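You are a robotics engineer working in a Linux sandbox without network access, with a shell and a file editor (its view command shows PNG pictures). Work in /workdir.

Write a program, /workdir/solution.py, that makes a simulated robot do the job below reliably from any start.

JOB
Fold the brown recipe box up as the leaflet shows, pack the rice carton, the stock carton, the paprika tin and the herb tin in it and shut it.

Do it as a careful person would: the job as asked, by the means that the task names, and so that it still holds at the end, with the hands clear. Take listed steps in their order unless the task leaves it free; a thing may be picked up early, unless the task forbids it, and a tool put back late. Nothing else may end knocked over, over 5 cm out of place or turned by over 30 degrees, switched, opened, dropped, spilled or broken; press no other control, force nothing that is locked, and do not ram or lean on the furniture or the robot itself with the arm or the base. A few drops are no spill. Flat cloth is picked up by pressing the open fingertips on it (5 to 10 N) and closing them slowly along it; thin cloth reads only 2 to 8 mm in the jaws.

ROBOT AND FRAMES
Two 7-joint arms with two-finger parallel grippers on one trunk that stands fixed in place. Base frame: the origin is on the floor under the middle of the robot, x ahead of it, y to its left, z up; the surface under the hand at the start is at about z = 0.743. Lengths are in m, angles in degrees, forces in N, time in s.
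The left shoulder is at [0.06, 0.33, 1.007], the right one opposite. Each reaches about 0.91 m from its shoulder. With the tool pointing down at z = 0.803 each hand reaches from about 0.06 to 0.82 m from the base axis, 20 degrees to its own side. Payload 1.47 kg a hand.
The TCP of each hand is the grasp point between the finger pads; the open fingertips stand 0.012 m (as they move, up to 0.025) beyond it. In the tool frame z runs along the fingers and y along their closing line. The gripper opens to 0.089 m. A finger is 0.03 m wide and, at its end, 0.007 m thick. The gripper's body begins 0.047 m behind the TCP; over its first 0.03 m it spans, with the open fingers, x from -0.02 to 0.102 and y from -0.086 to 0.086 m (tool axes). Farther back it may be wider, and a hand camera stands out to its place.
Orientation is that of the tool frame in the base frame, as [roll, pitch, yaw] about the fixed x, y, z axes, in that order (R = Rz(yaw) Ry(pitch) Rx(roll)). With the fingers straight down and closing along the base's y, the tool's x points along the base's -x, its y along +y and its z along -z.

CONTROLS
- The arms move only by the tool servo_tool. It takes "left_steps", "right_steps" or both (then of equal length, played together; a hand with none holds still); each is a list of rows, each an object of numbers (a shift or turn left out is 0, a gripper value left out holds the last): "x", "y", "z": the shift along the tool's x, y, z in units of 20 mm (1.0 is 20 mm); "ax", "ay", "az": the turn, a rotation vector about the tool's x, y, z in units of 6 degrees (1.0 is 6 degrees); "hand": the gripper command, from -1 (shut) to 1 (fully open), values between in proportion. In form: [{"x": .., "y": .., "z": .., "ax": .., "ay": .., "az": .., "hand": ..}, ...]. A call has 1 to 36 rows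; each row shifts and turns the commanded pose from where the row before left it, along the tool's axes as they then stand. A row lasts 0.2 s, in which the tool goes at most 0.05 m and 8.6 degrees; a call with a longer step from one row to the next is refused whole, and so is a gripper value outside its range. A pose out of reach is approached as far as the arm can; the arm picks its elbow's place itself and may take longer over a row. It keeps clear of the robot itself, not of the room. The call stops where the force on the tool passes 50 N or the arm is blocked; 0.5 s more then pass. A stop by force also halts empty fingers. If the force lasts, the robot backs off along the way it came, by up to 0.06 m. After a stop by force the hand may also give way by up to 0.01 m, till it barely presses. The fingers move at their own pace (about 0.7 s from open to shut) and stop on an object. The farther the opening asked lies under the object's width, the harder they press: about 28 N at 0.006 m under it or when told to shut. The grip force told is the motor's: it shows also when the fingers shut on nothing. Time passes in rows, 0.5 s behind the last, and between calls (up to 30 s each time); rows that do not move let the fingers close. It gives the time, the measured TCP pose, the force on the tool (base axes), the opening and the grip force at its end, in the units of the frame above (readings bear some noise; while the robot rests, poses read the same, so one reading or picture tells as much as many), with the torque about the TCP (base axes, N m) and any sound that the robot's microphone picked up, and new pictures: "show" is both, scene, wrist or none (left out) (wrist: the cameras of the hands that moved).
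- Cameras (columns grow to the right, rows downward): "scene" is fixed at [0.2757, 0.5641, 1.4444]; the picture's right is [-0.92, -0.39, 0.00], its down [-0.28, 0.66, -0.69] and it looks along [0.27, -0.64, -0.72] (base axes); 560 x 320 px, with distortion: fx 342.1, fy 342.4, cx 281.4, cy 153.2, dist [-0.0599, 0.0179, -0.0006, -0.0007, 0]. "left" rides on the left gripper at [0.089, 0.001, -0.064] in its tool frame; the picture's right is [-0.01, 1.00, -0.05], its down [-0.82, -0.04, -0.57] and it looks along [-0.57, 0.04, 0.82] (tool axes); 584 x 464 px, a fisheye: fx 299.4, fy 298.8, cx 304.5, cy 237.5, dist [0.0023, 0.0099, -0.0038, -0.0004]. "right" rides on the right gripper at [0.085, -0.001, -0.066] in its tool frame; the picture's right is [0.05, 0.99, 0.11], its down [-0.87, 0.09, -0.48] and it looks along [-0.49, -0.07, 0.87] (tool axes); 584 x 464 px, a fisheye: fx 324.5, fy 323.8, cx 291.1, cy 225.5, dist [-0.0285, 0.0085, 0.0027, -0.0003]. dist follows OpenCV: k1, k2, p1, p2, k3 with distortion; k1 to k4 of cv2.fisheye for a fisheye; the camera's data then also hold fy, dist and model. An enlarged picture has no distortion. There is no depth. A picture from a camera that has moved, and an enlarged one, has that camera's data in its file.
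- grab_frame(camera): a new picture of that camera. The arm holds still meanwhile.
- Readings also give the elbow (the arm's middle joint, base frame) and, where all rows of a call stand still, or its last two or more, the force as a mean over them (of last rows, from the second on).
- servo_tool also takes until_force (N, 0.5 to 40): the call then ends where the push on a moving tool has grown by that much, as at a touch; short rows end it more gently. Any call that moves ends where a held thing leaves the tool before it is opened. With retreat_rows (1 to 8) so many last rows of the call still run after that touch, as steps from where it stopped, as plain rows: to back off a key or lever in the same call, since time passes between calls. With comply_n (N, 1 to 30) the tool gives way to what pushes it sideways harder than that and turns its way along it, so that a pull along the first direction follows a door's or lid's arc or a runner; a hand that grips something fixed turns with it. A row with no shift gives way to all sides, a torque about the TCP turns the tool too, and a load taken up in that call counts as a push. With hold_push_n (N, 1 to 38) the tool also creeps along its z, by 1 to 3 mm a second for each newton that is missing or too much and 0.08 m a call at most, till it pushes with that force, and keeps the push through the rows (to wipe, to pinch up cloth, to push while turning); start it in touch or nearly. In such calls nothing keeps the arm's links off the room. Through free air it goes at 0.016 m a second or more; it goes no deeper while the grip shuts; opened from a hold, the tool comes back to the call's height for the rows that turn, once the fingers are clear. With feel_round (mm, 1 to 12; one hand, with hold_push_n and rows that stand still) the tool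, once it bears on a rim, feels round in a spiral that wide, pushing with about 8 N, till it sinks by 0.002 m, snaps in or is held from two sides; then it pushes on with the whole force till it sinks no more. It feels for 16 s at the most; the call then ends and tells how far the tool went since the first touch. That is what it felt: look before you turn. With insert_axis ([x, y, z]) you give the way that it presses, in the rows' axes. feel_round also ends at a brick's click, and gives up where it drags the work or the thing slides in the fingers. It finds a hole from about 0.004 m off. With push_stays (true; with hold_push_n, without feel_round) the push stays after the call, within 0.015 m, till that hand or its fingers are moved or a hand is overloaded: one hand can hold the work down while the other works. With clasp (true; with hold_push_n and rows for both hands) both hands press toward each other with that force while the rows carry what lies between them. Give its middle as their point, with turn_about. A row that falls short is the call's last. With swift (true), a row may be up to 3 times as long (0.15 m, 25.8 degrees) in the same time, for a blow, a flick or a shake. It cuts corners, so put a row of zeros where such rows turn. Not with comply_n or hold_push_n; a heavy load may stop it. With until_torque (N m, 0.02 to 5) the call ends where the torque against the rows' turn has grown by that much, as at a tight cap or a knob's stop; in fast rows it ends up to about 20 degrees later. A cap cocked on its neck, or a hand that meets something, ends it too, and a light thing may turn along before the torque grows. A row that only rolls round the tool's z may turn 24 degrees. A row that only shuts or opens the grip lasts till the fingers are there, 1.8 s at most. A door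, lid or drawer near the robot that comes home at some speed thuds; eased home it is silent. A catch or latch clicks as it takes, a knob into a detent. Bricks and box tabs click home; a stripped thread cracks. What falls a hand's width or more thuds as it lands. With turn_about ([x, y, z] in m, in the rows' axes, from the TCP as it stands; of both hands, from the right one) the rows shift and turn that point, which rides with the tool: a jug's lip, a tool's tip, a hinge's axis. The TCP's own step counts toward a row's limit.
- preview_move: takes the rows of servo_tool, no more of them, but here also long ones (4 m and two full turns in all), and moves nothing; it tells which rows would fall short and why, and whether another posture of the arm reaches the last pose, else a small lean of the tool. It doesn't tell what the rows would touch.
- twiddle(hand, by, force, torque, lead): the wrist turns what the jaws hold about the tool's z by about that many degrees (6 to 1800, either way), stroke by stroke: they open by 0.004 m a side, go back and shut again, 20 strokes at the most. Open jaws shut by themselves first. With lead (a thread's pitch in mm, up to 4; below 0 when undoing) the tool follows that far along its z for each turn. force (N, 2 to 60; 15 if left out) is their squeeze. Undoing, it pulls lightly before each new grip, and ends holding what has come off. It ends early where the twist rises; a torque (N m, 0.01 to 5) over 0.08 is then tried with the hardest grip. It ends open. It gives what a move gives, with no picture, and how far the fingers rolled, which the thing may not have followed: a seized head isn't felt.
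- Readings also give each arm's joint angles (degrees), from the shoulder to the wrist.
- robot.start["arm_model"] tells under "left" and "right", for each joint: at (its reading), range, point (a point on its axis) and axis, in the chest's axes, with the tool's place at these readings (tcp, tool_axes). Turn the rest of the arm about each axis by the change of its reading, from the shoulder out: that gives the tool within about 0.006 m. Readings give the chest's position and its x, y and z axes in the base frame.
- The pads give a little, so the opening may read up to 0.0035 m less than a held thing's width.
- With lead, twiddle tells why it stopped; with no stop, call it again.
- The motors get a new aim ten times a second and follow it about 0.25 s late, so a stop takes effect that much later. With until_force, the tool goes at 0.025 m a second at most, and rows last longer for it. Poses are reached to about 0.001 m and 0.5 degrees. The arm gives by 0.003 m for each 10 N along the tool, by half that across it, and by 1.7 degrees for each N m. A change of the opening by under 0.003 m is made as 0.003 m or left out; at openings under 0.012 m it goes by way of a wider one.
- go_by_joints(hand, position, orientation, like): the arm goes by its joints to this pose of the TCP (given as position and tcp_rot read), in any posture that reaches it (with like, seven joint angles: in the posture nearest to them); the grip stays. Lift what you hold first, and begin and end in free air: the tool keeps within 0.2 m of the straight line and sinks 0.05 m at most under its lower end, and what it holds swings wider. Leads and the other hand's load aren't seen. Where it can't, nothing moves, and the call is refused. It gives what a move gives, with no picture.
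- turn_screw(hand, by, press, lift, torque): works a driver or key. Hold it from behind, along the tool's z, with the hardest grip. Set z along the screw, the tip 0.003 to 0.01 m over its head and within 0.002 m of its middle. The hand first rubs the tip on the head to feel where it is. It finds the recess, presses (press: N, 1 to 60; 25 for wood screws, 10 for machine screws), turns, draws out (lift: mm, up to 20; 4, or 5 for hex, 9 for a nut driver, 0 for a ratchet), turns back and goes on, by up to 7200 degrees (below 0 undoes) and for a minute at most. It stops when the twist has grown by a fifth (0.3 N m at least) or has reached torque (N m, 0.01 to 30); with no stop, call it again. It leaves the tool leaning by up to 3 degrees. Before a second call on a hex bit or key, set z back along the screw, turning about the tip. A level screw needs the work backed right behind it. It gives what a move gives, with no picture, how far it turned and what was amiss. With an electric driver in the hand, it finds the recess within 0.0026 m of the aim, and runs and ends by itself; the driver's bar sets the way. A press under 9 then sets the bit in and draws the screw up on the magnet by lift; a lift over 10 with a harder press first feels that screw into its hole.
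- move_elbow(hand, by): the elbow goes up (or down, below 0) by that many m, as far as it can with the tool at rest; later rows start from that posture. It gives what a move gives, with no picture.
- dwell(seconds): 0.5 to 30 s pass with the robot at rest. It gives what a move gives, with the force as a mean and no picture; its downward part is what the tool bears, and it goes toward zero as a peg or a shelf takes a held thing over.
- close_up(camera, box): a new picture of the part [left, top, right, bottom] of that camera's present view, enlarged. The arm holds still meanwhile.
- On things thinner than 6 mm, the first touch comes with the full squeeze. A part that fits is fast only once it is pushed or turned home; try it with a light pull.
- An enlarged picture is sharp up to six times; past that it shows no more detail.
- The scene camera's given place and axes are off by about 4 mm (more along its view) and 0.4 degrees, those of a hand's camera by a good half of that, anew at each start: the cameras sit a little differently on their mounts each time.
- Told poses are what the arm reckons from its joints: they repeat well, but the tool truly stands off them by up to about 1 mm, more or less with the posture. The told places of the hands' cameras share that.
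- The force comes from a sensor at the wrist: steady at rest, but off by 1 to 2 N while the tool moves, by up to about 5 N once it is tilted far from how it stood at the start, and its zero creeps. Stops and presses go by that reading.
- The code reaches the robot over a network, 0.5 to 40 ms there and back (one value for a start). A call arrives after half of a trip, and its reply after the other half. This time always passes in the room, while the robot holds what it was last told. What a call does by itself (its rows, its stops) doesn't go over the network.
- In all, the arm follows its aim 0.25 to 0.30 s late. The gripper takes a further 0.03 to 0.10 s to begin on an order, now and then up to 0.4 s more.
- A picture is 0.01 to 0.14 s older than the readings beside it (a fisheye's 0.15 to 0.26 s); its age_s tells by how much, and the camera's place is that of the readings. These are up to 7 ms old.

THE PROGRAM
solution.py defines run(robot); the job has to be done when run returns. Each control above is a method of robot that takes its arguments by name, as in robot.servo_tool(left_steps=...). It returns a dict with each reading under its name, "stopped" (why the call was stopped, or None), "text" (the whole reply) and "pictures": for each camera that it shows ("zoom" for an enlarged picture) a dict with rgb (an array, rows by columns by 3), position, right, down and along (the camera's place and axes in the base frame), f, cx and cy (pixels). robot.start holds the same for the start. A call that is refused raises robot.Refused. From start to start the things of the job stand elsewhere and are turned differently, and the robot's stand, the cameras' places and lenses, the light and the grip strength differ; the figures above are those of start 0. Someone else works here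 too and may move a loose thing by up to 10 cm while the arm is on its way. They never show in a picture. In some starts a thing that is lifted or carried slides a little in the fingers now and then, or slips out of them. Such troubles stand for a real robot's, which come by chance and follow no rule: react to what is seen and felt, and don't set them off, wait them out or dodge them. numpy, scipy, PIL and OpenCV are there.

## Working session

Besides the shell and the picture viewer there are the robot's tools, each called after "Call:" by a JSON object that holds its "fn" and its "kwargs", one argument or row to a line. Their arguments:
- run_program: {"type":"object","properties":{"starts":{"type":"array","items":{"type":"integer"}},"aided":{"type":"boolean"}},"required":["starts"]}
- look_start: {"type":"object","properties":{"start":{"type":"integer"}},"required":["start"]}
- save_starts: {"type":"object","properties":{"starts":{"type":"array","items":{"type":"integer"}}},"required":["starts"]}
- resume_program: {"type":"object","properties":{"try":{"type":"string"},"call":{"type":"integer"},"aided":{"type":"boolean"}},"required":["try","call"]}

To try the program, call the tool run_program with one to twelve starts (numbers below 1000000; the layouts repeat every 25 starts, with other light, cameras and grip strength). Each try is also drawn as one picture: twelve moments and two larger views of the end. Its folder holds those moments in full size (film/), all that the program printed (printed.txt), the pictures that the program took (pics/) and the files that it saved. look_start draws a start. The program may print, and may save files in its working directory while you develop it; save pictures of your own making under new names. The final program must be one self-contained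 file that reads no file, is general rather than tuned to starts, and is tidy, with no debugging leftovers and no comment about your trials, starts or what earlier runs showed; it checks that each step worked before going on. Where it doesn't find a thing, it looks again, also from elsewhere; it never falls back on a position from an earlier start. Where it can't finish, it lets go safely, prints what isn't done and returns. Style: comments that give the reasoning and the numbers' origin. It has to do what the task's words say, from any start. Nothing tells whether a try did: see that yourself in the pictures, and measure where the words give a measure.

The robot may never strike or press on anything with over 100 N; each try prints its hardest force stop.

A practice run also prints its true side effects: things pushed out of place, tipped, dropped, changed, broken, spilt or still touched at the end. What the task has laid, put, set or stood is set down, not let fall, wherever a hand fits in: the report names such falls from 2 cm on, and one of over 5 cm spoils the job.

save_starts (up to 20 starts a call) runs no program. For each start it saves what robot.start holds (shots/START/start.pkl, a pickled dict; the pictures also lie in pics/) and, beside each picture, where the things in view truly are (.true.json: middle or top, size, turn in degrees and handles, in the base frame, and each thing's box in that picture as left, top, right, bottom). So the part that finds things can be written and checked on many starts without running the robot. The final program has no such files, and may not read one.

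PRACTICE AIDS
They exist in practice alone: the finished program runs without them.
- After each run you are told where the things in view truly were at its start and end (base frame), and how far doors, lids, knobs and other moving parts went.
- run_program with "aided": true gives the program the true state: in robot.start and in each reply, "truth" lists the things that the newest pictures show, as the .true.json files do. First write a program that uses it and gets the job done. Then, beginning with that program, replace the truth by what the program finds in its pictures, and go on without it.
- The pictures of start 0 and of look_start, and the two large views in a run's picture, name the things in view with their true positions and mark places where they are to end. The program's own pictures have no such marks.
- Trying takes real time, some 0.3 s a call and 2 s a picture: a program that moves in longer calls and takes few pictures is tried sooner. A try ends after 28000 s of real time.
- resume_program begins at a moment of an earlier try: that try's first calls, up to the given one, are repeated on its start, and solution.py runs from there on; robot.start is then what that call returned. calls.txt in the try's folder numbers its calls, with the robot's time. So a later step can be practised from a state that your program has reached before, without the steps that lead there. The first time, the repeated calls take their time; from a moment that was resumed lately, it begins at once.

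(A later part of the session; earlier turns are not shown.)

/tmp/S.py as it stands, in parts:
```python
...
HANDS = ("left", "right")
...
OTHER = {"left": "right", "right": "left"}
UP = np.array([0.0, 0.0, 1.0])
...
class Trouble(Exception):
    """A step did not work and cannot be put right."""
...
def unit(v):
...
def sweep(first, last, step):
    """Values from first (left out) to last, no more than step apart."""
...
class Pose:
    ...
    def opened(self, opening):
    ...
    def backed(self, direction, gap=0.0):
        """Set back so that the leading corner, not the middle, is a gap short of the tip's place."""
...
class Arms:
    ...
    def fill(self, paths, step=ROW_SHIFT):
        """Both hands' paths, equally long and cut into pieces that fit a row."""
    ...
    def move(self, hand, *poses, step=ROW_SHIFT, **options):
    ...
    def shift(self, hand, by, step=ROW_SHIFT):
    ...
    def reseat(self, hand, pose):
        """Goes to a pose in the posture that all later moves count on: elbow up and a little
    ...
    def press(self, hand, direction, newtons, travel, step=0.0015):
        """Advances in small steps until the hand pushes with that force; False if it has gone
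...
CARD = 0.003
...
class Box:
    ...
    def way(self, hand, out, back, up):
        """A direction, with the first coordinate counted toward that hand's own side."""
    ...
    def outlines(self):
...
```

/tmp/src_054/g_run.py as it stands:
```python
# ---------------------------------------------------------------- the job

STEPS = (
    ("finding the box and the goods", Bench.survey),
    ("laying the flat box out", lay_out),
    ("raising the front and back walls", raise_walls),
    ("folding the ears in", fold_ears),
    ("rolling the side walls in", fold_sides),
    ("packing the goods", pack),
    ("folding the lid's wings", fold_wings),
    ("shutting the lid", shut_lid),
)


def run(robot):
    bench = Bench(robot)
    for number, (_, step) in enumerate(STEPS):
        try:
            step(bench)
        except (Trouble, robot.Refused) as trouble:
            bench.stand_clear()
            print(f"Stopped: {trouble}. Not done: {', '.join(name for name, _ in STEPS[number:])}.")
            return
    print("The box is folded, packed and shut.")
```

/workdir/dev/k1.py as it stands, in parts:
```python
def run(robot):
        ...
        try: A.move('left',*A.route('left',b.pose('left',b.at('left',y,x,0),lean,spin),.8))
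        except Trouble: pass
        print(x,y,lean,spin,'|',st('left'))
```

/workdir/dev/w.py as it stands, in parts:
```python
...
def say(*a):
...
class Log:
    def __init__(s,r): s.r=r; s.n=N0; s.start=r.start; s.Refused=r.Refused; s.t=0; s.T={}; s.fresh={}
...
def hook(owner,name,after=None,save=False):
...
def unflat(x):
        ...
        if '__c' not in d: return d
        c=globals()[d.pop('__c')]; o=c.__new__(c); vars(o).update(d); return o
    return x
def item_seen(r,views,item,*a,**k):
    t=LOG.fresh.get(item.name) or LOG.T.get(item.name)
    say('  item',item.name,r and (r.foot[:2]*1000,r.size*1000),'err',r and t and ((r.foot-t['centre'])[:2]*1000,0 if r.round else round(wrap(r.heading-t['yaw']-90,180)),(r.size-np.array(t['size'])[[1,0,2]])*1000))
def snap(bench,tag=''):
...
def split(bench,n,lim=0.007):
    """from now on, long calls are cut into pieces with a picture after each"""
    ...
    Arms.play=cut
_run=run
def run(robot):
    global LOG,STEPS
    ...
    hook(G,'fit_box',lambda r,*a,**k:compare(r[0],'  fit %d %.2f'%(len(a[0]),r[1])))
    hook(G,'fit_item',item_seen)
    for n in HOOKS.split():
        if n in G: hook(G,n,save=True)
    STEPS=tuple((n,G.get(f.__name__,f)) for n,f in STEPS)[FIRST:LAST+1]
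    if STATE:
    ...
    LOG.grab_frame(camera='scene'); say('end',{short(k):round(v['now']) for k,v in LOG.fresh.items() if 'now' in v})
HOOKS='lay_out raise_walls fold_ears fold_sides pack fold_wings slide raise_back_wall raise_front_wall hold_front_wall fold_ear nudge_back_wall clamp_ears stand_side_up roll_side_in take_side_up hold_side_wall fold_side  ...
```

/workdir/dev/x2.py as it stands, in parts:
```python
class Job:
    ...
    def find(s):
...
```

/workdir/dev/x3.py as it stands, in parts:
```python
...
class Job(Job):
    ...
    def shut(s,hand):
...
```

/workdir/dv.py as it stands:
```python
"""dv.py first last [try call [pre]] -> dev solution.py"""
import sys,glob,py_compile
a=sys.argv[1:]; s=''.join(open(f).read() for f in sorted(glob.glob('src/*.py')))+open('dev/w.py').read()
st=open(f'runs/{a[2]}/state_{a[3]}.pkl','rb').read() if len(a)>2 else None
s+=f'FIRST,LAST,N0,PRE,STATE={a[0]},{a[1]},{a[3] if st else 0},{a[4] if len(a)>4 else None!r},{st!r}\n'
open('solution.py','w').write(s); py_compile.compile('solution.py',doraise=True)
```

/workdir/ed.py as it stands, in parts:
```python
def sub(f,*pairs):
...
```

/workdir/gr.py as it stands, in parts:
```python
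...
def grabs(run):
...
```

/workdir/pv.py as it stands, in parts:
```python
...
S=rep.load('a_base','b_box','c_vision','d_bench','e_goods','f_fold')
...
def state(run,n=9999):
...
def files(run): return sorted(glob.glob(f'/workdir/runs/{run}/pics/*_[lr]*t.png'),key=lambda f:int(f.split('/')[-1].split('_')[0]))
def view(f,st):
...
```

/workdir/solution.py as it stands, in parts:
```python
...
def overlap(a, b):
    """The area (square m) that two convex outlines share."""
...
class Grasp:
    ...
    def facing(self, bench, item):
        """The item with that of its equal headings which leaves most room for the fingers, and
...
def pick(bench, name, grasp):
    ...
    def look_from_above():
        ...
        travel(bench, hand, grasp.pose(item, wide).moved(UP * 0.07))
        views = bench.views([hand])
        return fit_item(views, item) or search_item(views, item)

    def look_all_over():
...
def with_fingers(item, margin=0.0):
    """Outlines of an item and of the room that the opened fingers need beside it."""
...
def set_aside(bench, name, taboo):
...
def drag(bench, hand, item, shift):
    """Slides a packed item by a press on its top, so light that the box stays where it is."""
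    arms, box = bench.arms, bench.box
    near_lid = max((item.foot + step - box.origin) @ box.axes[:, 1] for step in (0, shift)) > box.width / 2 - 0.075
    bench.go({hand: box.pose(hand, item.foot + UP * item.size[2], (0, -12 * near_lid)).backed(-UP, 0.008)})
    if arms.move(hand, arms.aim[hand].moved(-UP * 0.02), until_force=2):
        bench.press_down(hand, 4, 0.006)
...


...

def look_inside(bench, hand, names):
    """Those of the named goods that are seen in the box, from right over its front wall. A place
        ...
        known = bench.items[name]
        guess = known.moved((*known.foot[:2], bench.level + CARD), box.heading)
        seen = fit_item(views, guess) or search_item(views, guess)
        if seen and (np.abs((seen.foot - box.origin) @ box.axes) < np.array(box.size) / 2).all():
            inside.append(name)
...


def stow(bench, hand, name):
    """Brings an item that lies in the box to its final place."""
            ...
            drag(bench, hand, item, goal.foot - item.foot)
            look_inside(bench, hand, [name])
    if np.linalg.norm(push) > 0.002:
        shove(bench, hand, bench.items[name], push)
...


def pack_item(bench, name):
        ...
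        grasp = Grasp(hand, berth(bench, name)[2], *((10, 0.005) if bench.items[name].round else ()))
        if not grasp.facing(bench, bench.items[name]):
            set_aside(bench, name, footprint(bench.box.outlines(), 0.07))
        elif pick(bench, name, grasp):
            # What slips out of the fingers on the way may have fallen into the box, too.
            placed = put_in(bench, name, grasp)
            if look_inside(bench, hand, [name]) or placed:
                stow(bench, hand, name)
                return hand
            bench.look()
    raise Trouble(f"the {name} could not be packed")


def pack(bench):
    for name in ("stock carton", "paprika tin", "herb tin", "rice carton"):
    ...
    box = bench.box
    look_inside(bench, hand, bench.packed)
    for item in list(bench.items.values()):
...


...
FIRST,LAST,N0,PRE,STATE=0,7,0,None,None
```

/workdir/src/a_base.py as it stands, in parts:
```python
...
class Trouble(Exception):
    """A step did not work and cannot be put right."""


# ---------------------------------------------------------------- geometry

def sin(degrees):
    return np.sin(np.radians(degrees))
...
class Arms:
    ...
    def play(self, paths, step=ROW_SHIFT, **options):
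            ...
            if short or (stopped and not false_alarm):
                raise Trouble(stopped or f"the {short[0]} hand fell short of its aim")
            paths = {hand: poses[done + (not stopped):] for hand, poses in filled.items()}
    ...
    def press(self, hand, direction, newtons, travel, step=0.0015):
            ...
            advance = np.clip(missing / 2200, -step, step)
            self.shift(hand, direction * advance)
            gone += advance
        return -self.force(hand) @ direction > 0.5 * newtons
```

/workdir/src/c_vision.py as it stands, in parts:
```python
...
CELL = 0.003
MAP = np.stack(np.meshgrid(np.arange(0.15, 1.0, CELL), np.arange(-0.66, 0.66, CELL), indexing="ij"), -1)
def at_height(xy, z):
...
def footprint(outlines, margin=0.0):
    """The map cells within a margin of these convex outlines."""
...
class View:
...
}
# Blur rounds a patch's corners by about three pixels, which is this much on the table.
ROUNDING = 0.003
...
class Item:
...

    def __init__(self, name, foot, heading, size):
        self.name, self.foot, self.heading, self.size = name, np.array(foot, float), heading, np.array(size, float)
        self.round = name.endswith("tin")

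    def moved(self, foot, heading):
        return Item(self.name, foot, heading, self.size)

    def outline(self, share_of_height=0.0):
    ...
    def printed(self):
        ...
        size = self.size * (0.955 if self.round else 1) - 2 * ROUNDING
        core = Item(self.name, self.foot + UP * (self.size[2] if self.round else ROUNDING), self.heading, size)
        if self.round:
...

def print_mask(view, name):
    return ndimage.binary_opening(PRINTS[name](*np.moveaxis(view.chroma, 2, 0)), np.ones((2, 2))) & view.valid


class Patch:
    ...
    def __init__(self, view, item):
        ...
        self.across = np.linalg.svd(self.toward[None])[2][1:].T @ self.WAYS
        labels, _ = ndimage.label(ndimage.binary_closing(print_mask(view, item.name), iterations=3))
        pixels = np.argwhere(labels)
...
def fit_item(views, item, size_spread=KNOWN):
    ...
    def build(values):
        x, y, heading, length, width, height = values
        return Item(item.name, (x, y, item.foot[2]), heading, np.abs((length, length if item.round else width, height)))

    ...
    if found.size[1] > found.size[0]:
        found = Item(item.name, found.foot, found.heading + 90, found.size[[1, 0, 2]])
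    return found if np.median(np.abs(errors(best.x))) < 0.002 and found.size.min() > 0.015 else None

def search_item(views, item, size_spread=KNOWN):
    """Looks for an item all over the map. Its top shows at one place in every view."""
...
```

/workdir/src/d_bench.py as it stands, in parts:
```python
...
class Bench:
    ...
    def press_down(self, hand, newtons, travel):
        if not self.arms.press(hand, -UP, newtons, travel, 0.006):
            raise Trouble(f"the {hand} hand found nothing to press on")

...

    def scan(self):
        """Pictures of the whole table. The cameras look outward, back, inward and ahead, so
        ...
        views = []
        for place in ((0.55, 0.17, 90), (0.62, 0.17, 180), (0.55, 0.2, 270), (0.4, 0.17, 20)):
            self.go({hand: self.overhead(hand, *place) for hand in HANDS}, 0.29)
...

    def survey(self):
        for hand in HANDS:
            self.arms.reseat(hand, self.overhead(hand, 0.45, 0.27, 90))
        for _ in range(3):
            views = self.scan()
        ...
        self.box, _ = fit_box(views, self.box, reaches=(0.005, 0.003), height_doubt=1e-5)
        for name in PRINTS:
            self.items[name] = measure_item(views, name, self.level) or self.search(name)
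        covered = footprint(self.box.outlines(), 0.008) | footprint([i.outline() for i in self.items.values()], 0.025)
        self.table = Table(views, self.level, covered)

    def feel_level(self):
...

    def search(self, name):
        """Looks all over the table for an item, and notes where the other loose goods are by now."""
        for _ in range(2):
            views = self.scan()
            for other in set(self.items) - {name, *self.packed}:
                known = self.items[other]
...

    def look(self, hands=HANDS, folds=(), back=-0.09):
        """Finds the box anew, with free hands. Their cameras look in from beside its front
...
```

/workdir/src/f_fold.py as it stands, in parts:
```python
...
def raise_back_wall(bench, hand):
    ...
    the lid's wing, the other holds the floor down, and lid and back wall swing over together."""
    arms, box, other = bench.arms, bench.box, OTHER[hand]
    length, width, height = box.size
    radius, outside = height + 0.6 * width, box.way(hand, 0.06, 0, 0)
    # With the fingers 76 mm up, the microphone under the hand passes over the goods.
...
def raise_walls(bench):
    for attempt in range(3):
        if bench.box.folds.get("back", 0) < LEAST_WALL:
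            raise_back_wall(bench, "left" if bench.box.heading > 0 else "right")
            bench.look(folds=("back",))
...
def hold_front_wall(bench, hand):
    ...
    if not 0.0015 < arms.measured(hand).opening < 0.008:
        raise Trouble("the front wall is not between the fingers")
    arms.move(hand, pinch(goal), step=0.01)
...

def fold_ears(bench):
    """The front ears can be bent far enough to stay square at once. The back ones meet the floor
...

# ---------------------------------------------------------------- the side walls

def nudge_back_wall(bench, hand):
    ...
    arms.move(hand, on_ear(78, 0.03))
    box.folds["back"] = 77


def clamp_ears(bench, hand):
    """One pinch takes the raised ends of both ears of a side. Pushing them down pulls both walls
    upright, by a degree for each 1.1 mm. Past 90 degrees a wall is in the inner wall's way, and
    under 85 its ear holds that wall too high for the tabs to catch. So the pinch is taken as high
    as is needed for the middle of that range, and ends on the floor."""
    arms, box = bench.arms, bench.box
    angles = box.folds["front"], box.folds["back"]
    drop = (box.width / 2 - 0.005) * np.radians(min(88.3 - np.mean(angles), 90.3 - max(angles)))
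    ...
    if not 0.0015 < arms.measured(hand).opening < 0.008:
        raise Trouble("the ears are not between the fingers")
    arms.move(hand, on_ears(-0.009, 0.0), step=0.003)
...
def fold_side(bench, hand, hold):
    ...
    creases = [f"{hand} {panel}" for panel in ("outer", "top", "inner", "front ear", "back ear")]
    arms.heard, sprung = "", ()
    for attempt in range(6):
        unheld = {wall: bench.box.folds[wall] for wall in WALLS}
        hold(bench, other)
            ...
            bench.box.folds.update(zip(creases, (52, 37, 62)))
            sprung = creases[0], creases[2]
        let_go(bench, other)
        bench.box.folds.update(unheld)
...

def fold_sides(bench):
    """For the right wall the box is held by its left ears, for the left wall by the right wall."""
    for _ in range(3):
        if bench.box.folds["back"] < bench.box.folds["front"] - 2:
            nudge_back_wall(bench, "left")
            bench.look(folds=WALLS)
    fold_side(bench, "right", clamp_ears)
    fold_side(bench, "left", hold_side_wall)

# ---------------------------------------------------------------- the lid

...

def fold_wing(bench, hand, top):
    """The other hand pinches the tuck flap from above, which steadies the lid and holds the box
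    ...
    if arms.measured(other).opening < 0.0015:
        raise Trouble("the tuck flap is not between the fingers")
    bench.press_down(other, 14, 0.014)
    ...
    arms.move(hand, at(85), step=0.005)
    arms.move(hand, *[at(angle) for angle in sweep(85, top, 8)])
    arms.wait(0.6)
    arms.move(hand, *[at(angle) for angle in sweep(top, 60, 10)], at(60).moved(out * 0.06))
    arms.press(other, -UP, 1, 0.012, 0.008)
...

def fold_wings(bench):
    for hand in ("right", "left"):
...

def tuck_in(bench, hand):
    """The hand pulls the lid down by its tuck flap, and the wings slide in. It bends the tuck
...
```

```bash
cd /workdir && cp -r src bak/src_078 && cat ed.py && cat > /tmp/a.py <<'E'
from ed import sub
sub('a_','''    """A step did not work and cannot be put right."""
''','''    """A step did not work and cannot be put right."""


class Mishap(Trouble):
    """A move was stopped or missed its mark. After a fresh look, the step may still work."""
''','''raise Trouble(stopped or''','''raise Mishap(stopped or''',
'''            self.shift(hand, direction * advance)
            gone += advance
''','''            try:
                self.shift(hand, direction * advance)
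                gone += advance
            except Mishap:
                # The robot's own stop has taken the push off; it is built up again more gently.
                if step < 0.003:
                    raise
                return self.press(hand, direction, newtons, travel, step / 2)
''')
sub('c_','''# Blur rounds a patch''','''

def bare_metal(red, blue):
    """The bottom of a tin has no print. It is grey, and so somewhat bluer than the table."""
    return (blue - red > 0.09) & (blue - red < 0.35)


# Blur rounds a patch''',
'''    def __init__(self, name, foot, heading, size):
        self.name, self.foot, self.heading, self.size = name, np.array(foot, float), heading, np.array(size, float)
        self.round = name.endswith("tin")

    def moved(self, foot, heading):
        return Item(self.name, foot, heading, self.size)
''','''    def __init__(self, name, foot, heading, size, upturned=False):
        self.name, self.foot, self.heading, self.size = name, np.array(foot, float), heading, np.array(size, float)
        self.round, self.upturned = name.endswith("tin"), upturned

    def moved(self, foot, heading, size=None):
        return Item(self.name, foot, heading, self.size if size is None else size, self.upturned)
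''',
'''core = Item(self.name, self.foot + UP''','''core = self.moved(self.foot + UP''',
'''def print_mask(view, name):
    return ndimage.binary_opening(PRINTS[name](*np.moveaxis(view.chroma, 2, 0)), np.ones((2, 2))) & view.valid
''','''def colour_mask(view, item):
    test = bare_metal if item.upturned else PRINTS[item.name]
    return ndimage.binary_opening(test(*np.moveaxis(view.chroma, 2, 0)), np.ones((2, 2))) & view.valid
''','print_mask(view, item.name), iterations','colour_mask(view, item), iterations',
'return Item(item.name, (x, y, item.foot[2]), heading, np','return item.moved((x, y, item.foot[2]), heading, np',
'found = Item(item.name, found.foot, found','found = found.moved(found.foot, found')
s=open('src/c_vision.py').read()
s=s[:s.index('def search_item')]+'''def sight_item(views, item, area=True):
    """The item at that place of the map (or an area of it) where its top shows in most views,
    and how clearly it does: about 0.3 for a whole top in one view."""
    layers = np.array([view.from_above(colour_mask(view, item), item.foot[2] + item.size[2]) for view in views])
    votes = area * ndimage.gaussian_filter(np.nansum(layers, 0) / (np.isfinite(layers).sum(0) + 1), 0.012 / CELL)
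    place = MAP[np.unravel_index(votes.argmax(), votes.shape)]
    return item.moved((*place, item.foot[2]), item.heading), votes.max()


def measure_item(views, name, z):
    """Finds an item and its size in a scan, starting from a size between a tin's and a carton's."""
    sighted, clarity = sight_item(views, Item(name, (0, 0, z), 0.0, (0.07, 0.045, 0.029)))
    return fit_item(views, sighted, UNKNOWN) if clarity > 0.04 else None

'''
open('src/c_vision.py','w').write(s)
sub('d_','raise Trouble(f"the {hand} hand found','raise Mishap(f"the {hand} hand found',
('    def search(self, name):','    def look(self'),'''    def find(self, views, item, roughly=False):
        """A known item where it should be, or else anywhere in these views; None if it is not seen.
        A tin that falls on the box's wall may turn over, and whatever falls may come to lie
        aslant. No fit agrees with it then, but its colour tells its place roughly."""
        found = fit_item(views, item)
        if found:
            return found
        twins = [other.outline() for other in self.items.values() if other.upturned and other.name != item.name]
        by_box = footprint(self.box.outlines()[:1], 0.15) & (self.table.depth(MAP) > 0.02) & ~footprint(twins, 0.01)
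        for upturned in (False, True)[:1 + item.round]:
            face = Item(item.name, item.foot, item.heading, item.size, upturned)
            sighted, clarity = sight_item(views, face, by_box if upturned else True)
            found = fit_item(views, sighted) if clarity > 0.04 else None
            if found or (roughly and clarity > 0.15):
                return found or sighted
        return None

    def search(self, name):
        """Looks all over the table for an item, and notes where the other loose goods are by now.
        It is measured anew, for it may lie on another face."""
        for _ in range(2):
            views = self.scan()
            for other in set(self.items) - {name, *self.packed}:
                self.items[other] = self.find(views, self.items[other]) or self.items[other]
            item = measure_item(views, name, self.level) or self.find(views, self.items[name], roughly=True)
            if item:
                return item
        raise Trouble(f"the {name} is not to be seen")

''',
'''        for name in PRINTS:
            self.items[name] = measure_item(views, name, self.level) or self.search(name)
''','''        for name in PRINTS:
            self.items[name] = measure_item(views, name, self.level) or measure_item(self.scan(0.28), name, self.level)
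            if not self.items[name]:
                raise Trouble(f"the {name} is not to be seen")
''',
'''    def scan(self):''','''    def scan(self, apart=0.17):''',
'''((0.55, 0.17, 90), (0.62, 0.17, 180), (0.55, 0.2, 270), (0.4, 0.17, 20))''','''((0.55, apart, 90), (0.62, apart, 180), (0.55, apart + 0.03, 270), (0.4, apart, 20))''',
'''        for _ in range(2):
            views = self.scan()
            for other''','''        for apart in (0.17, 0.28):
            views = self.scan(apart)
            for other''',
'''    def survey(self):
        for hand in HANDS:
            self.arms.reseat(hand, self.overhead(hand, 0.45, 0.27, 90))
''','''    def get_ready(self):
        for hand in HANDS:
            self.arms.reseat(hand, self.overhead(hand, 0.45, 0.27, 90))

    def survey(self):
        self.get_ready()
''')
sub('e_','''        views = bench.views([hand])
        return fit_item(views, item) or search_item(views, item)
''','''        return bench.find(bench.views([hand]), item)
''',
'''    except Trouble:
        if holding''','''    except Mishap:
        if holding''',
'''    """Slides a packed item by a press on its top, so light that the box stays where it is."""''',
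'''    """Slides an item by a press on its top, so light that the box stays where it is. The top is
    felt for from 4 cm above, since what has fallen may lie on edge or on another item."""''',
'''.backed(-UP, 0.008)})
    if arms.move(hand, arms.aim[hand].moved(-UP * 0.02), until_force=2):''','''.backed(-UP, 0.04)})
    if arms.move(hand, arms.aim[hand].moved(-UP * 0.052), until_force=2):''',
'''        guess = known.moved((*known.foot[:2], bench.level + CARD), box.heading)
        seen = fit_item(views, guess) or search_item(views, guess)
''','''        seen = bench.find(views, known.moved((*known.foot[:2], bench.level + CARD), box.heading), roughly)
''','def look_inside(bench, hand, names):','def look_inside(bench, hand, names, roughly=False):',
'''            look_inside(bench, hand, [name])
    if np''','''            look_inside(bench, hand, [name], roughly=True)
    if np''',
'''        if not grasp.facing(bench, bench.items[name]):
            set_aside(bench, name, footprint(bench.box.outlines(), 0.07))
''','''        if not grasp.facing(bench, bench.items[name]):
            if overlap(with_fingers(bench.items[name])[1], bench.box.outlines()[0]):
                drag(bench, hand, bench.items[name], bench.box.way(hand, 0.04, 0, 0))
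            else:
                set_aside(bench, name, footprint(bench.box.outlines(), 0.07))
''',
'''            if look_inside(bench, hand, [name]) or placed:
                stow(bench, hand, name)
                return hand
''','''            if look_inside(bench, hand, [name], roughly=not placed) or placed:
                stow(bench, hand, name)
                return
''',
('def pack(bench):','    look_inside(bench, hand, bench.packed)'),'''def clear_front(bench):
    """The lid's tuck goes down behind the front wall, and goods creep that way whenever the box slides."""
    box = bench.box
    hand = min(HANDS, key=lambda hand: np.linalg.norm(bench.arms.aim[hand].p - box.origin))
''')
sub('f_','raise Trouble("the front wall is not between','raise Mishap("the front wall is not between',
'raise Trouble("the ears are not','raise Mishap("the ears are not','raise Trouble("the tuck flap is not between','raise Mishap("the tuck flap is not between',
'''    for attempt in range(3):
        if bench.box.folds.get("back", 0) < LEAST_WALL:
''','''    for _ in range(3):
        if bench.box.folds.get("back", 0) < 40:
            lay_out(bench)
        if bench.box.folds.get("back", 0) < LEAST_WALL:
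''',
('def fold_ears(bench):','# ---------------------------------------------------------------- the side walls'),'''def fold_ears(bench, hand):
    """The front ear can be bent far enough to stay square at once. The back one meets the floor
    sooner, because its wall leans, and is held for a while instead."""
    leaning = bench.box.folds["front"]
    hold_front_wall(bench, OTHER[hand])
    bench.box.folds["front"] = 90
    bench.look([hand])
    fold_ear(bench, hand, "front", 162, 1)
    fold_ear(bench, hand, "back", 148, 15)
    let_go(bench, OTHER[hand])
    bench.box.folds["front"] = leaning
    bench.look(folds=WALLS)


''',
'''    box.folds["back"] = 77

''','''    box.folds["back"] = 77


def match_walls(bench):
    for _ in range(3):
        if bench.box.folds["back"] < bench.box.folds["front"] - 2:
            nudge_back_wall(bench, "left")
            bench.look(folds=WALLS)

''',
('def fold_sides(bench):','# ---------------------------------------------------------------- the lid'),'',
'''    arms.heard, sprung = "", ()
    for attempt in range(6):
''','''    arms.heard, loose = "", (creases[0], creases[2])
    sprung = loose if creases[0] in bench.box.folds else ()
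    for attempt in range(6):
''','sprung = creases[0], creases[2]\n','sprung = loose\n',
'def fold_wing(bench, hand, top):','def fold_wing(bench, hand):',
'''    arms, box, other = bench.arms, bench.box, OTHER[hand]
    length, width, height = box.size
    forward, out''','''    arms, box, other = bench.arms, bench.look(folds=WALLS + WINGS), OTHER[hand]
    length, width, height = box.size
    forward, out''','sweep(85, top, 8)','sweep(85, 171, 8)','sweep(top, 60, 10)','sweep(171, 60, 10)',
('def fold_wings(bench):','def tuck_in'),'')
open('src/g_run.py','w').write('''# ---------------------------------------------------------------- the job

# The leaflet's order. For the right wall the box is held by its left ears, for the left wall by the right wall.
STEPS = (
    ("finding the box and the goods", Bench.survey),
    ("raising the front and back walls", raise_walls),
    ("folding the right ears in", fold_ears, "right"),
    ("folding the left ears in", fold_ears, "left"),
    ("setting the back wall up", match_walls),
    ("rolling the right wall in", fold_side, "right", clamp_ears),
    ("rolling the left wall in", fold_side, "left", hold_side_wall),
    ("packing the stock carton", pack_item, "stock carton"),
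    ("packing the paprika tin", pack_item, "paprika tin"),
    ("packing the herb tin", pack_item, "herb tin"),
    ("packing the rice carton", pack_item, "rice carton"),
    ("making room for the tuck flap", clear_front),
    ("folding the lid's right wing", fold_wing, "right"),
    ("folding the lid's left wing", fold_wing, "left"),
    ("shutting the lid", shut_lid),
)


def carry_out(bench, step, *arguments):
    """After a mishap the hands stand clear, the box is found anew and the step begins once more."""
    try:
        step(bench, *arguments)
    except (Mishap, bench.robot.Refused):
        bench.stand_clear()
        if "back" in bench.box.folds:
            bench.look(folds=WALLS)
        step(bench, *arguments)


def run(robot):
    bench = Bench(robot)
    for number, (_, *step) in enumerate(STEPS):
        try:
            carry_out(bench, *step)
        except (Trouble, robot.Refused) as trouble:
            bench.stand_clear()
            print(f"Stopped: {trouble}. Not done: {', '.join(name for name, *_ in STEPS[number:])}.")
            return
    print("The box is folded, packed and shut.")
''')
w=open('dev/w.py').read()
w=w.replace("STEPS=tuple((n,G.get(f.__name__,f)) for n,f in STEPS)[FIRST:LAST+1]","STEPS=tuple((n,G.get(f.__name__,f),*a) for n,f,*a in STEPS)[FIRST:LAST+1]\n    hook(Bench,'stand_clear',lambda *a:say('! STOOD CLEAR',traceback.format_exc()[-160:].strip().split(chr(10))[-1]))")
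w=w.replace("c=globals()[d.pop('__c')]; o=c.__new__(c);","c=globals()[d.pop('__c')]; o=c.__new__(c); c is Item and d.setdefault('upturned',False);")
w=w.replace("fold_sides pack fold_wings","match_walls clear_front")
w=w.replace("_run=run\n",'''def slips(bench,lo=-0.045,hi=0.02,names=None):
    """the first crossing of the wall with each item ends in a drop"""
    G=globals(); real=G['carry']; rng=np.random.default_rng(int(abs(LOG.start['left_position'][0])*1e4)); done=set(); put=G['put_in']; now=[None]
    def put_in(bench,name,grasp): now[0]=name; return put(bench,name,grasp)
    def carry(bench,hand,path):
        if len(path)>1 or now[0] in done or (names and now[0] not in names): return real(bench,hand,path)
        done.add(now[0]); A=bench.arms; b=bench.box; off=rng.uniform(lo,hi); P=A.fill({hand:path},0.002)[hand]
        p=min(P,key=lambda q:abs((q.tip-b.origin)@b.way(hand,1,0,0)-b.length/2+0.003-off))
        A.move(hand,p,step=0.025); A.carrier=None; say('> DROP',now[0],round(off*1000))
        A.move(hand,p.opened(p.opening+0.012),p.opened(p.opening+0.012),p); return False
    G.update(carry=carry,put_in=put_in)
    out=G['carry_out']
    def carry_out(bench,step,*a):
        try: out(bench,step,*a)
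        except Trouble as e:
            if step.__name__!='pack_item': raise
            print('FAILED',a,e); say('! FAILED',e); bench.stand_clear(); bench.packed.append(a[0])
    G['carry_out']=carry_out
_run=run
''')
w=w.replace("say('  item',item.name,","say('  item',item.name+' UP'*item.upturned,t and 'tilt %s z %.0f'%(t.get('tilt'),(t['centre'][2]-item.foot[2])*1000),")
open('dev/w.py','w').write(w)
p=open('pv.py').read().replace("o=c.__new__(c);","o=c.__new__(c); c is S.Item and d.setdefault('upturned',False);"); open('pv.py','w').write(p)
E
python - < /tmp/a.py && python dv.py 0 14 && grep -n "search_item\|print_mask" src/*.py; ls runs/078_start304/state_3*
```

```text
def sub(f,*pairs):
    import glob
    p=glob.glob(f'/workdir/src/{f}*.py')[0]; s=open(p).read()
    for a,b in zip(pairs[::2],pairs[1::2]):
        if isinstance(a,tuple): i=s.index(a[0]); j=s.index(a[1],i+1) if a[1] else len(s); s=s[:i]+b+s[j:]
        else: assert s.count(a)==1,(s.count(a),a); s=s.replace(a,b)
    open(p,'w').write(s)
runs/078_start304/state_30.pkl
runs/078_start304/state_300.pkl
runs/078_start304/state_303.pkl
runs/078_start304/state_307.pkl
runs/078_start304/state_315.pkl
runs/078_start304/state_317.pkl
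runs/078_start304/state_318.pkl
runs/078_start304/state_325.pkl
runs/078_start304/state_36.pkl
runs/078_start304/state_37.pkl
```

```bash
cd /workdir && python dv.py 9 14 078_start304 325 && cat > /tmp/a.py <<'E'
import pv,gr,numpy as np,cv2,time
S=pv.S
run='078_start304'
G=gr.grabs(run); st=pv.state(run,325)
B=S.Bench.__new__(S.Bench); vars(B).update(st)
for ns in ([320],[325],[333],[336],[339],[342],[332,333,335,336,338,339,341,342],[329],[332]):
    t=time.time(); r=B.find([pv.view(G[n][0],st) for n in ns],B.items['herb tin'],True)
    print(ns,r and (r.upturned,(r.foot*1000).round(1),r.size is B.items['herb tin'].size),round(time.time()-t,1))
E
python - < /tmp/a.py
```

```text
[320] (True, array([ 606. , -201. ,  745.1]), False) 0.2
[325] (True, array([ 463.8, -125. ,  745.1]), False) 0.2
[333] (True, array([ 471. , -120. ,  745.1]), False) 0.7
[336] (True, array([ 468. , -120. ,  745.1]), False) 0.2
[339] (True, array([ 466.8, -124.3,  745.1]), False) 0.2
[342] (True, array([ 456. , -129. ,  745.1]), False) 0.2
[332, 333, 335, 336, 338, 339, 341, 342] (True, array([ 466.7, -121.3,  745.1]), False) 1.3
[329] None 0.1
[332] None 0.1
```

```bash
cd /workdir && cat > /tmp/a.py <<'E'
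import pv,gr,numpy as np,cv2,time,re
S=pv.S
tiles=[]
for k in range(300,309):
    run=f'078_start{k}'
    G=gr.grabs(run); st=pv.state(run)
    n=[int(m[1]) for l in open(f'runs/{run}/dev.txt') if (m:=re.match(r'\[(\d+) .*> look_inside',l))][-1]
    n=min(x for x in G if x>n)
    v=pv.view(G[n][0],st)
    w=np.clip(128-cv2.blur(S.warmth(v.colour),(3,3))*600,0,255)
    im=np.dstack([w]*3); m=S.colour_mask(v,S.Item('herb tin',(0,0,0),0,(1,1,1),True)); im[m,0]=0
    tiles+= [cv2.resize(np.hstack([v.rgb,im]).astype(np.uint8),(520,206))]
cv2.imwrite('v/a.png',np.vstack([np.hstack(tiles[i:i+3]) for i in (0,3,6)])[...,::-1])
E
python - < /tmp/a.py
```

```text
(no output)
```

View /workdir/v/a.png

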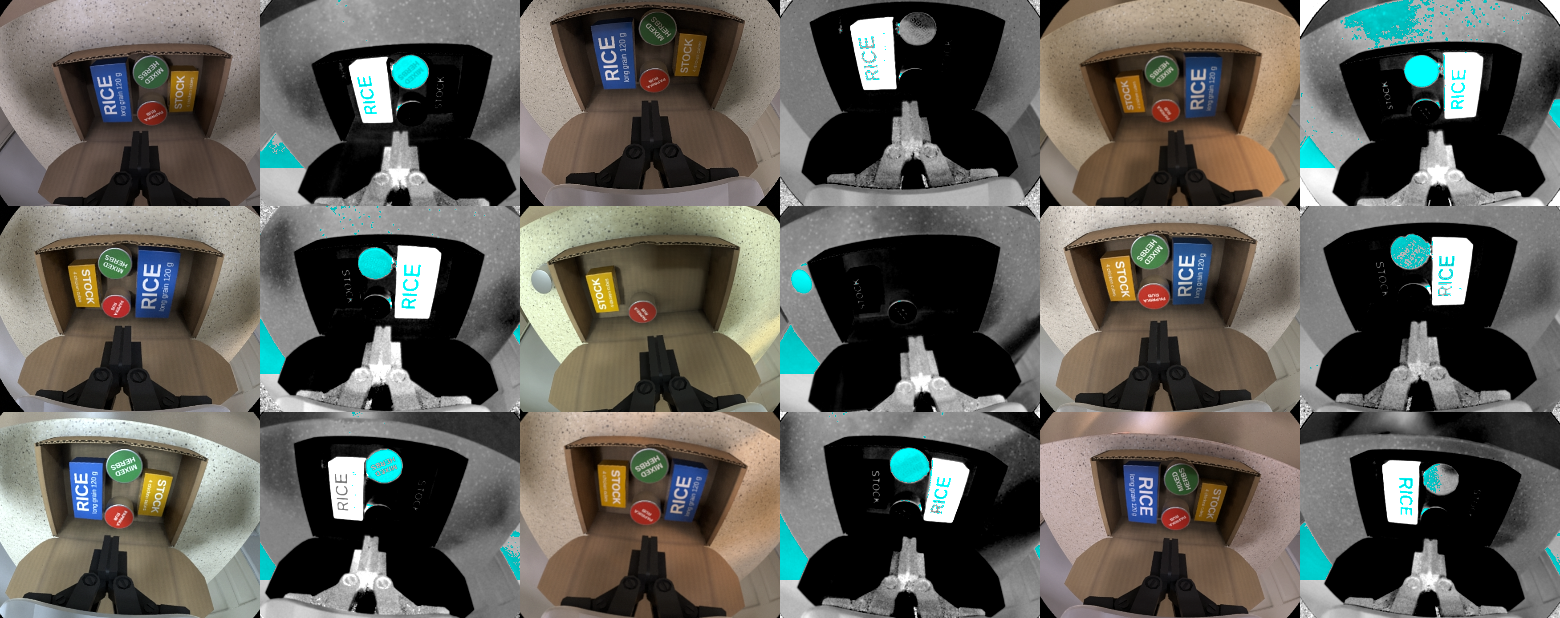

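```bash
cd /workdir && cp bak/src_078/c_vision.py src/c_vision.py && cat > /tmp/a.py <<'E'
from ed import sub
s=open('src/c_vision.py').read()
s=s[:s.index('def search_item')]+'''def sight_item(views, item, least=0.04):
    """The item at that place of the map where its top shows in most views. None if it shows less
    clearly than asked; a whole top in a single view gives about 0.4."""
    layers = np.array([view.from_above(print_mask(view, item.name), item.foot[2] + item.size[2]) for view in views])
    votes = ndimage.gaussian_filter(np.nansum(layers, 0) / (np.isfinite(layers).sum(0) + 1), 0.012 / CELL)
    place = MAP[np.unravel_index(votes.argmax(), votes.shape)]
    return item.moved((*place, item.foot[2]), item.heading) if votes.max() > least else None


def search_item(views, item, size_spread=KNOWN):
    sighted = sight_item(views, item)
    return sighted and fit_item(views, sighted, size_spread)


def measure_item(views, name, z):
    """Finds an item and its size in a scan, starting from a size between a tin's and a carton's."""
    return search_item(views, Item(name, (0, 0, z), 0.0, (0.07, 0.045, 0.029)), UNKNOWN)


def search_upturned(views, tin, area):
    """Looks for a tin that shows its bare bottom, in an area of the map: a disc of the tin's size
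    that is bluer, all round its rim, than the table or the card beside it."""
    places, rim = at_height(MAP[area], tin.foot[2] + tin.size[2]), unit(tin.outline()[::2] - tin.foot)
    steps = []
    for view in views:
        warm = cv2.blur(warmth(view.colour), (3, 3))
        inner, outer = (view.sample(warm, view.project(places[:, None] + rim * (tin.size[1] / 2 + gap)))
                        for gap in (-0.004, 0.004))
        steps.append(np.clip((outer - inner) / 0.06, -1, 1))
    votes = np.nansum(steps, (0, 2)) / (np.isfinite(steps).sum((0, 2)) + 3)
    best = votes > votes.max() - 0.08
    return tin.moved((*places[best].mean(0)[:2], tin.foot[2]), tin.heading) if votes.max() > 0.6 else None

'''
open('src/c_vision.py','w').write(s)
sub('d_',('    def find(self, views','    def search(self'),'''    def find(self, views, item, roughly=False):
        """A known item where it should be, or else anywhere in these views; None if it is not seen.
        A tin that falls on the box's wall may turn over, and whatever falls may come to lie
        aslant. No fit agrees with it then, but its colour tells its place roughly."""
        found = fit_item(views, item) or search_item(views, item)
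        if item.round and not found:
            twins = [other.outline() for other in self.items.values() if other.round and other.name != item.name]
            near = footprint(self.box.outlines()[:1], 0.14) | footprint([item.outline()], 0.03)
            found = search_upturned(views, item, near & ~footprint(twins) & (self.table.depth(MAP) > 0))
        return found or (sight_item(views, item, 0.12) if roughly else None)

''')
w=open('dev/w.py').read().replace(" c is Item and d.setdefault('upturned',False);","").replace("item.name+' UP'*item.upturned","item.name+' UP'*(len(a)>0 and np.ndim(a[0])>0)").replace("    hook(G,'fit_item',item_seen)\n","    hook(G,'fit_item',item_seen); hook(G,'search_upturned',item_seen)\n"); open('dev/w.py','w').write(w)
p=open('pv.py').read().replace(" c is S.Item and d.setdefault('upturned',False);",""); open('pv.py','w').write(p)
E
python - < /tmp/a.py; cat > /tmp/b.py <<'E'
import pv,gr,numpy as np,cv2,time,re,inspect
S=pv.S
src=open('src/c_vision.py').read(); src=src[src.index('def search_upturned'):].replace('    best =','    global LAST; LAST=votes.max()\n    best =')
exec(src,S.search_upturned.__globals__); GL=S.search_upturned.__globals__
run='078_start304'
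G=gr.grabs(run); st=pv.state(run,325)
B=S.Bench.__new__(S.Bench); vars(B).update(st)
for ns in ([320],[325],[333],[336],[339],[342],[332,333,335,336,338,339,341,342],[329],[332]):
    t=time.time(); r=B.find([pv.view(G[n][0],st) for n in ns],B.items['herb tin'],True)
    print(ns,r and ((r.foot*1000).round(1)),round(GL['LAST'],2),round(time.time()-t,1))
for k in range(300,309):
    run=f'078_start{k}'; G=gr.grabs(run); out=[]
    for n in [int(m[1]) for l in open(f'runs/{run}/dev.txt') if (m:=re.match(r'\[(\d+) .*> (look_inside|pick)',l))]:
        st=pv.state(run,n); vars(B).update(st); v=pv.view(G[min(x for x in G if x>n)][0],st); v.allow_for_shade()
        area=S.footprint(B.box.outlines()[:1],0.14)&~S.footprint([o.outline() for o in B.items.values() if o.round])&(B.table.depth(S.MAP)>0)
        GL['search_upturned']([v],B.items['herb tin'],area); out.append('%.2f'%GL['LAST'])
    print(k,area.sum(),*out)
E
python - < /tmp/b.py
```

```text
[320] [ 465.  -119.4  745.1] 0.86 0.2
[325] [ 465.  -122.4  745.1] 0.86 0.2
[333] [ 468.  -120.   745.1] 0.86 0.2
[336] [ 467.  -120.3  745.1] 0.86 0.2
[339] [ 466.4 -123.5  745.1] 0.86 0.2
[342] [ 464.5 -120.5  745.1] 0.86 0.2
[332, 333, 335, 336, 338, 339, 341, 342] [ 465.9 -120.   745.1] 0.83 1.3
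[329] None 0.47 0.2
[332] None 0.52 0.2
300 18334 0.46 0.65 0.50 0.52 0.54 0.33 0.57 0.40 0.57 0.44 0.64 0.66
301 18720 0.50 0.58 0.53 0.48 0.66 0.57 0.57 0.57 0.28 0.57 0.35 0.65 0.64
302 18160 0.73 0.56 0.45 0.45 0.70 0.54 0.72 0.42 0.70 0.72 0.64 0.64
303 19129 0.50 0.50 0.61 0.64 0.34 0.57 0.36 0.60 0.64 0.73 0.63
304 17995 0.64 0.57 0.60 0.60 0.25 0.60 0.24 0.26 0.57 0.54 0.86 0.47
305 18309 0.68 0.59 0.54 0.53 0.22 0.56 0.49 0.48 0.40 0.70 0.67
306 15387 0.40 0.56 0.48 0.34 0.52 0.49 0.55 0.21 0.65 0.65
307 16890 0.62 0.62 0.61 0.40 0.59 0.44 0.62 0.62 0.67 0.67
308 14991 0.73 0.43 0.50 0.67 0.49 0.25 0.57 0.29 0.52 0.73 0.67 0.67
```

```bash
cd /workdir && cat > /tmp/a.py <<'E'
from ed import sub
sub('c_','''    votes = np.nansum(steps, (0, 2)) / (np.isfinite(steps).sum((0, 2)) + 3)
    best = votes > votes.max() - 0.08
''','''    # Corners and narrow cartons match a good part of a rim, so its weakest quarter decides.
    votes = np.sort(np.nan_to_num(fuse(steps)), axis=1)[:, :len(rim) // 4].mean(1)
    best = (votes > votes.max() - 0.2) & (np.linalg.norm(places - places[votes.argmax()], axis=1) < 0.01)
''','votes.max() > 0.6 else','votes.max() > 0.4 else')
E
python - < /tmp/a.py; python - < /tmp/b.py
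```

```text
[320] [ 465.  -119.   745.1] 1.0 0.2
[325] [ 464.6 -122.6  745.1] 1.0 0.2
[333] [ 468.5 -119.5  745.1] 1.0 0.2
[336] [ 466.5 -120.   745.1] 1.0 0.2
[339] [ 467.  -123.3  745.1] 1.0 0.2
[342] [ 464.  -121.   745.1] 1.0 0.2
[332, 333, 335, 336, 338, 339, 341, 342] [ 465.5 -119.5  745.1] 1.0 1.3
[329] None 0.1 0.2
[332] None 0.05 0.2
300 18334 0.05 0.04 0.03 0.00 0.07 0.00 0.03 0.00 0.04 0.00 0.11 0.14
301 18720 0.03 0.20 0.20 0.05 0.06 0.09 0.03 0.12 0.00 0.11 0.00 0.06 0.04
302 18160 0.10 0.05 0.00 0.00 0.24 0.02 0.39 0.00 0.30 0.11 0.12 0.12
303 19129 0.07 0.00 0.08 0.08 0.00 0.05 0.01 0.09 0.09 0.34 0.08
304 17995 0.15 0.03 0.22 0.11 0.00 0.09 0.00 0.00 0.09 0.06 1.00 0.10
305 18309 0.10 0.02 0.04 0.16 0.01 0.06 0.04 0.04 0.00 0.16 0.08
306 15387 0.00 0.10 0.05 0.00 0.07 0.00 0.02 0.00 0.06 0.06
307 16890 0.00 0.09 0.12 0.00 0.04 0.00 0.03 0.06 0.09 0.04
308 14991 0.32 0.04 0.09 0.06 0.22 0.00 0.13 0.00 0.09 0.01 0.04 0.05
```

```bash
cd /workdir && sed -i 's/votes.max() > 0.4 else/votes.max() > 0.55 else/' src/c_vision.py && python dv.py 9 10 078_start304 325 "slips(bench,names=['rice carton'])"
```

```text
(no output)
```

Call:
{"fn": "resume_program", "kwargs": {
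  "try": "078_start304",
  "call": 325,
  "aided": true
}}

```text
start 304: the program ran to its end; ended at 823 s after 99 calls; force stops 0; side effects: gift rice was dropped, not set down; rice carton was let fall 5 cm into its place; picture: runs/079_start304/film.png
truly, at the start (base frame, m): brown recipe box middle [0.508, 0.13, 0.746], turned -99.0 degrees; rice carton middle [0.444, 0.44, 0.761], turned -78.0 degrees; brown recipe box inside top [0.512, 0.129, 0.748], turned -99.0 degrees; stock carton middle [0.474, -0.183, 0.758], turned -54.0 degrees; paprika tin middle [0.63, 0.41, 0.759], turned -109.0 degrees; herb tin middle [0.706, -0.094, 0.759], turned -107.0 degrees; brown recipe box left inner wall middle [0.54, 0.332, 0.746], turned to 0.0 degrees (shut 90.0, open 0.0); brown recipe box left wall top middle [0.535, 0.301, 0.746], turned to 0.0 degrees (shut 90.0, open 0.0); brown recipe box left outer wall middle [0.53, 0.269, 0.746], turned to 0.0 degrees (shut 90.0, open 0.0); brown recipe box left front ear middle [0.435, 0.282, 0.746], turned to -0.0 degrees (shut 90.0, open 0.0); brown recipe box left back ear middle [0.625, 0.252, 0.746], turned to 0.0 degrees (shut 90.0, open 0.0); brown recipe box right front ear middle [0.391, 0.008, 0.746], turned to -0.0 degrees (shut 90.0, open 0.0); brown recipe box right inner wall middle [0.476, -0.072, 0.746], turned to 0.0 degrees (shut 90.0, open 0.0); brown recipe box right wall top middle [0.481, -0.041, 0.746], turned to 0.0 degrees (shut 90.0, open 0.0); brown recipe box right outer wall middle [0.486, -0.009, 0.746], turned to 0.0 degrees (shut 90.0, open 0.0); brown recipe box front wall middle [0.412, 0.145, 0.746], turned to 0.0 degrees (shut 90.0, open 0.0)
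truly, at the end (base frame, m): brown recipe box middle [0.482, 0.037, 0.746], turned -83.0 degrees; rice carton middle [0.472, 0.098, 0.773], turned 55.0 degrees; brown recipe box inside top [0.486, 0.037, 0.748], turned -83.0 degrees; stock carton middle [0.491, -0.026, 0.761], turned 96.0 degrees; paprika tin middle [0.523, 0.033, 0.762], turned -144.0 degrees; herb tin middle [0.446, 0.024, 0.762], turned 69.0 degrees; brown recipe box lid middle [0.553, 0.045, 0.871], turned to -1.2 degrees (shut 90.0, open 0.0); brown recipe box tuck flap middle [0.556, 0.046, 0.964], turned to -0.3 degrees (shut 90.0, open 0.0); brown recipe box left wall top middle [0.468, 0.144, 0.804], turned to 93.2 degrees (shut 90.0, open 0.0); brown recipe box front wall middle [0.413, 0.028, 0.775], turned to 89.4 degrees (shut 90.0, open 0.0); brown recipe box left lid wing middle [0.538, 0.166, 0.873], turned to -0.8 degrees (shut 90.0, open 0.0); brown recipe box back wall middle [0.55, 0.045, 0.776], turned to 89.3 degrees (shut 90.0, open 0.0); brown recipe box right wall top middle [0.495, -0.071, 0.804], turned to 91.8 degrees (shut 90.0, open 0.0); brown recipe box right lid wing middle [0.567, -0.075, 0.873], turned to 0.0 degrees (shut 90.0, open 0.0); brown recipe box left inner wall middle [0.469, 0.14, 0.775], turned to 86.1 degrees (shut 90.0, open 0.0); brown recipe box left outer wall middle [0.468, 0.147, 0.776], turned to 89.5 degrees (shut 90.0, open 0.0)
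truly, parts that move: brown recipe box left inner wall turns from 90 (shut) to 0 (open) degrees: 0 at the start, 0 to 108.6 on the way, 86.1 at the end; brown recipe box left wall top turns from 90 (shut) to 0 (open) degrees: 0 at the start, 0 to 98.5 on the way, 93.2 at the end; brown recipe box left outer wall turns from 90 (shut) to 0 (open) degrees: 0 at the start, 0 to 90.5 on the way, 89.5 at the end; brown recipe box left front ear turns from 90 (shut) to 0 (open) degrees: -0 at the start, -0 to 163.8 on the way, 89.6 at the end; brown recipe box left back ear turns from 90 (shut) to 0 (open) degrees: 0 at the start, -0.2 to 148.4 on the way, 89.6 at the end; brown recipe box right front ear turns from 90 (shut) to 0 (open) degrees: -0 at the start, -0 to 166 on the way, 89.6 at the end; brown recipe box right inner wall turns from 90 (shut) to 0 (open) degrees: 0 at the start, 0 to 108.1 on the way, 87.5 at the end; brown recipe box right wall top turns from 90 (shut) to 0 (open) degrees: 0 at the start, 0 to 98.5 on the way, 91.8 at the end
The box is folded, packed and shut.
```

```bash
cd /workdir && grep -v "#\|  fit" runs/079_start304/dev.txt | cut -c1-190 | sed 's/array//g' | head -50; python - <<'E'
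import pv,cv2,numpy as np
F=pv.files('079_start304')[-4:]
cv2.imwrite('v/a.png',np.hstack([cv2.resize(cv2.imread(f),(350,278)) for f in F]))
E
```

```text
[325 0s] > pack_item herb tin
[325 0s] > pick herb tin
[329 674s]   item herb tin tilt 180 z 14 None err None
[329 674s]   item herb tin UP tilt 180 z 14 None err None
[343 699s]   item rice carton tilt 0 z 16 (([443.2, 442.7]), ([102.4,  51.5,  33.5])) err (([-0.8,  2.7]), 0, ([0.4, 0.5, 1.5]))
[343 699s]   item herb tin tilt 180 z 14 None err None
[343 699s]   item herb tin UP tilt 180 z 14 (([ 466.3, -119.6]), ([44.4, 44.4, 28.2])) err (([-0.7,  2.4]), 0, ([-0.6, -0.6,  0.2]))
[343 699s] > pick herb tin
[347 706s]   item herb tin tilt 180 z 14 None err None
[347 706s]   item herb tin UP tilt 180 z 14 (([ 466., -119.]), ([44.4, 44.4, 28.2])) err (([-1.,  3.]), 0, ([-0.6, -0.6,  0.2]))
[350 710s] > carry right
[352 713s] > carry right
[353 716s] > set_down
[356 722s] > look_inside right
[358 723s]   item herb tin tilt 180 z 14 None err None
[358 723s]   item herb tin UP tilt 180 z 14 None err None
[358 723s] > shove right
[362 730s] > pack_item rice carton
[362 730s] > pick rice carton
[365 738s]   item rice carton tilt 0 z 16 (([443.8, 439.4]), ([102.4,  51.5,  33.5])) err (([-0.2, -0.6]), 1, ([0.4, 0.5, 1.5]))
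[387 771s]   item rice carton tilt 0 z 16 (([421.9, 350.4]), ([103.2,  52.4,  34.3])) err (([-0.1,  2.4]), 0, ([1.2, 1.4, 2.3]))
[387 771s] > pick rice carton
[391 780s]   item rice carton tilt 0 z 16 (([422.2, 348. ]), ([103.2,  52.4,  34.3])) err (([0.2, 0. ]), 0, ([1.2, 1.4, 2.3]))
[395 786s] > carry left
[398 794s] > DROP rice carton -27
[399 795s] > look_inside left
[401 797s]   item rice carton tilt 90 z 25 None err None
[401 797s]   item rice carton tilt 90 z 25 (([483.8, 114.3]), ([103.2,  52.4,  34.3])) err (([10.8, 11.3]), 66, ([1.2, 1.4, 2.3]))
[401 797s] > drag left
[406 804s] > look_inside left
[408 806s]   item rice carton tilt 90 z 25 (([483., 112.]), ([103.2,  52.4,  34.3])) err (([10., 10.]), 65, ([1.2, 1.4, 2.3]))
[408 806s] > drag left
[414 814s] > look_inside left
[416 815s]   item rice carton tilt 90 z 25 (([479.7, 106.1]), ([103.2,  52.4,  34.3])) err (([7.7, 8.1]), 53, ([1.2, 1.4, 2.3]))
[416 815s] > drag left
[421 822s] > look_inside left
[423 823s]   item rice carton tilt 90 z 25 (([482.3, 107.4]), ([103.2,  52.4,  34.3])) err (([10.3,  9.4]), 52, ([1.2, 1.4, 2.3]))
[424 823s] end {'lid': -1, 'tuck': 0, 'left top': 93, 'front': 89, 'left lid wing': -1, 'back': 89, 'right top': 92, 'right lid wing': 0, 'left inner': 86, 'left outer': 90}
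```

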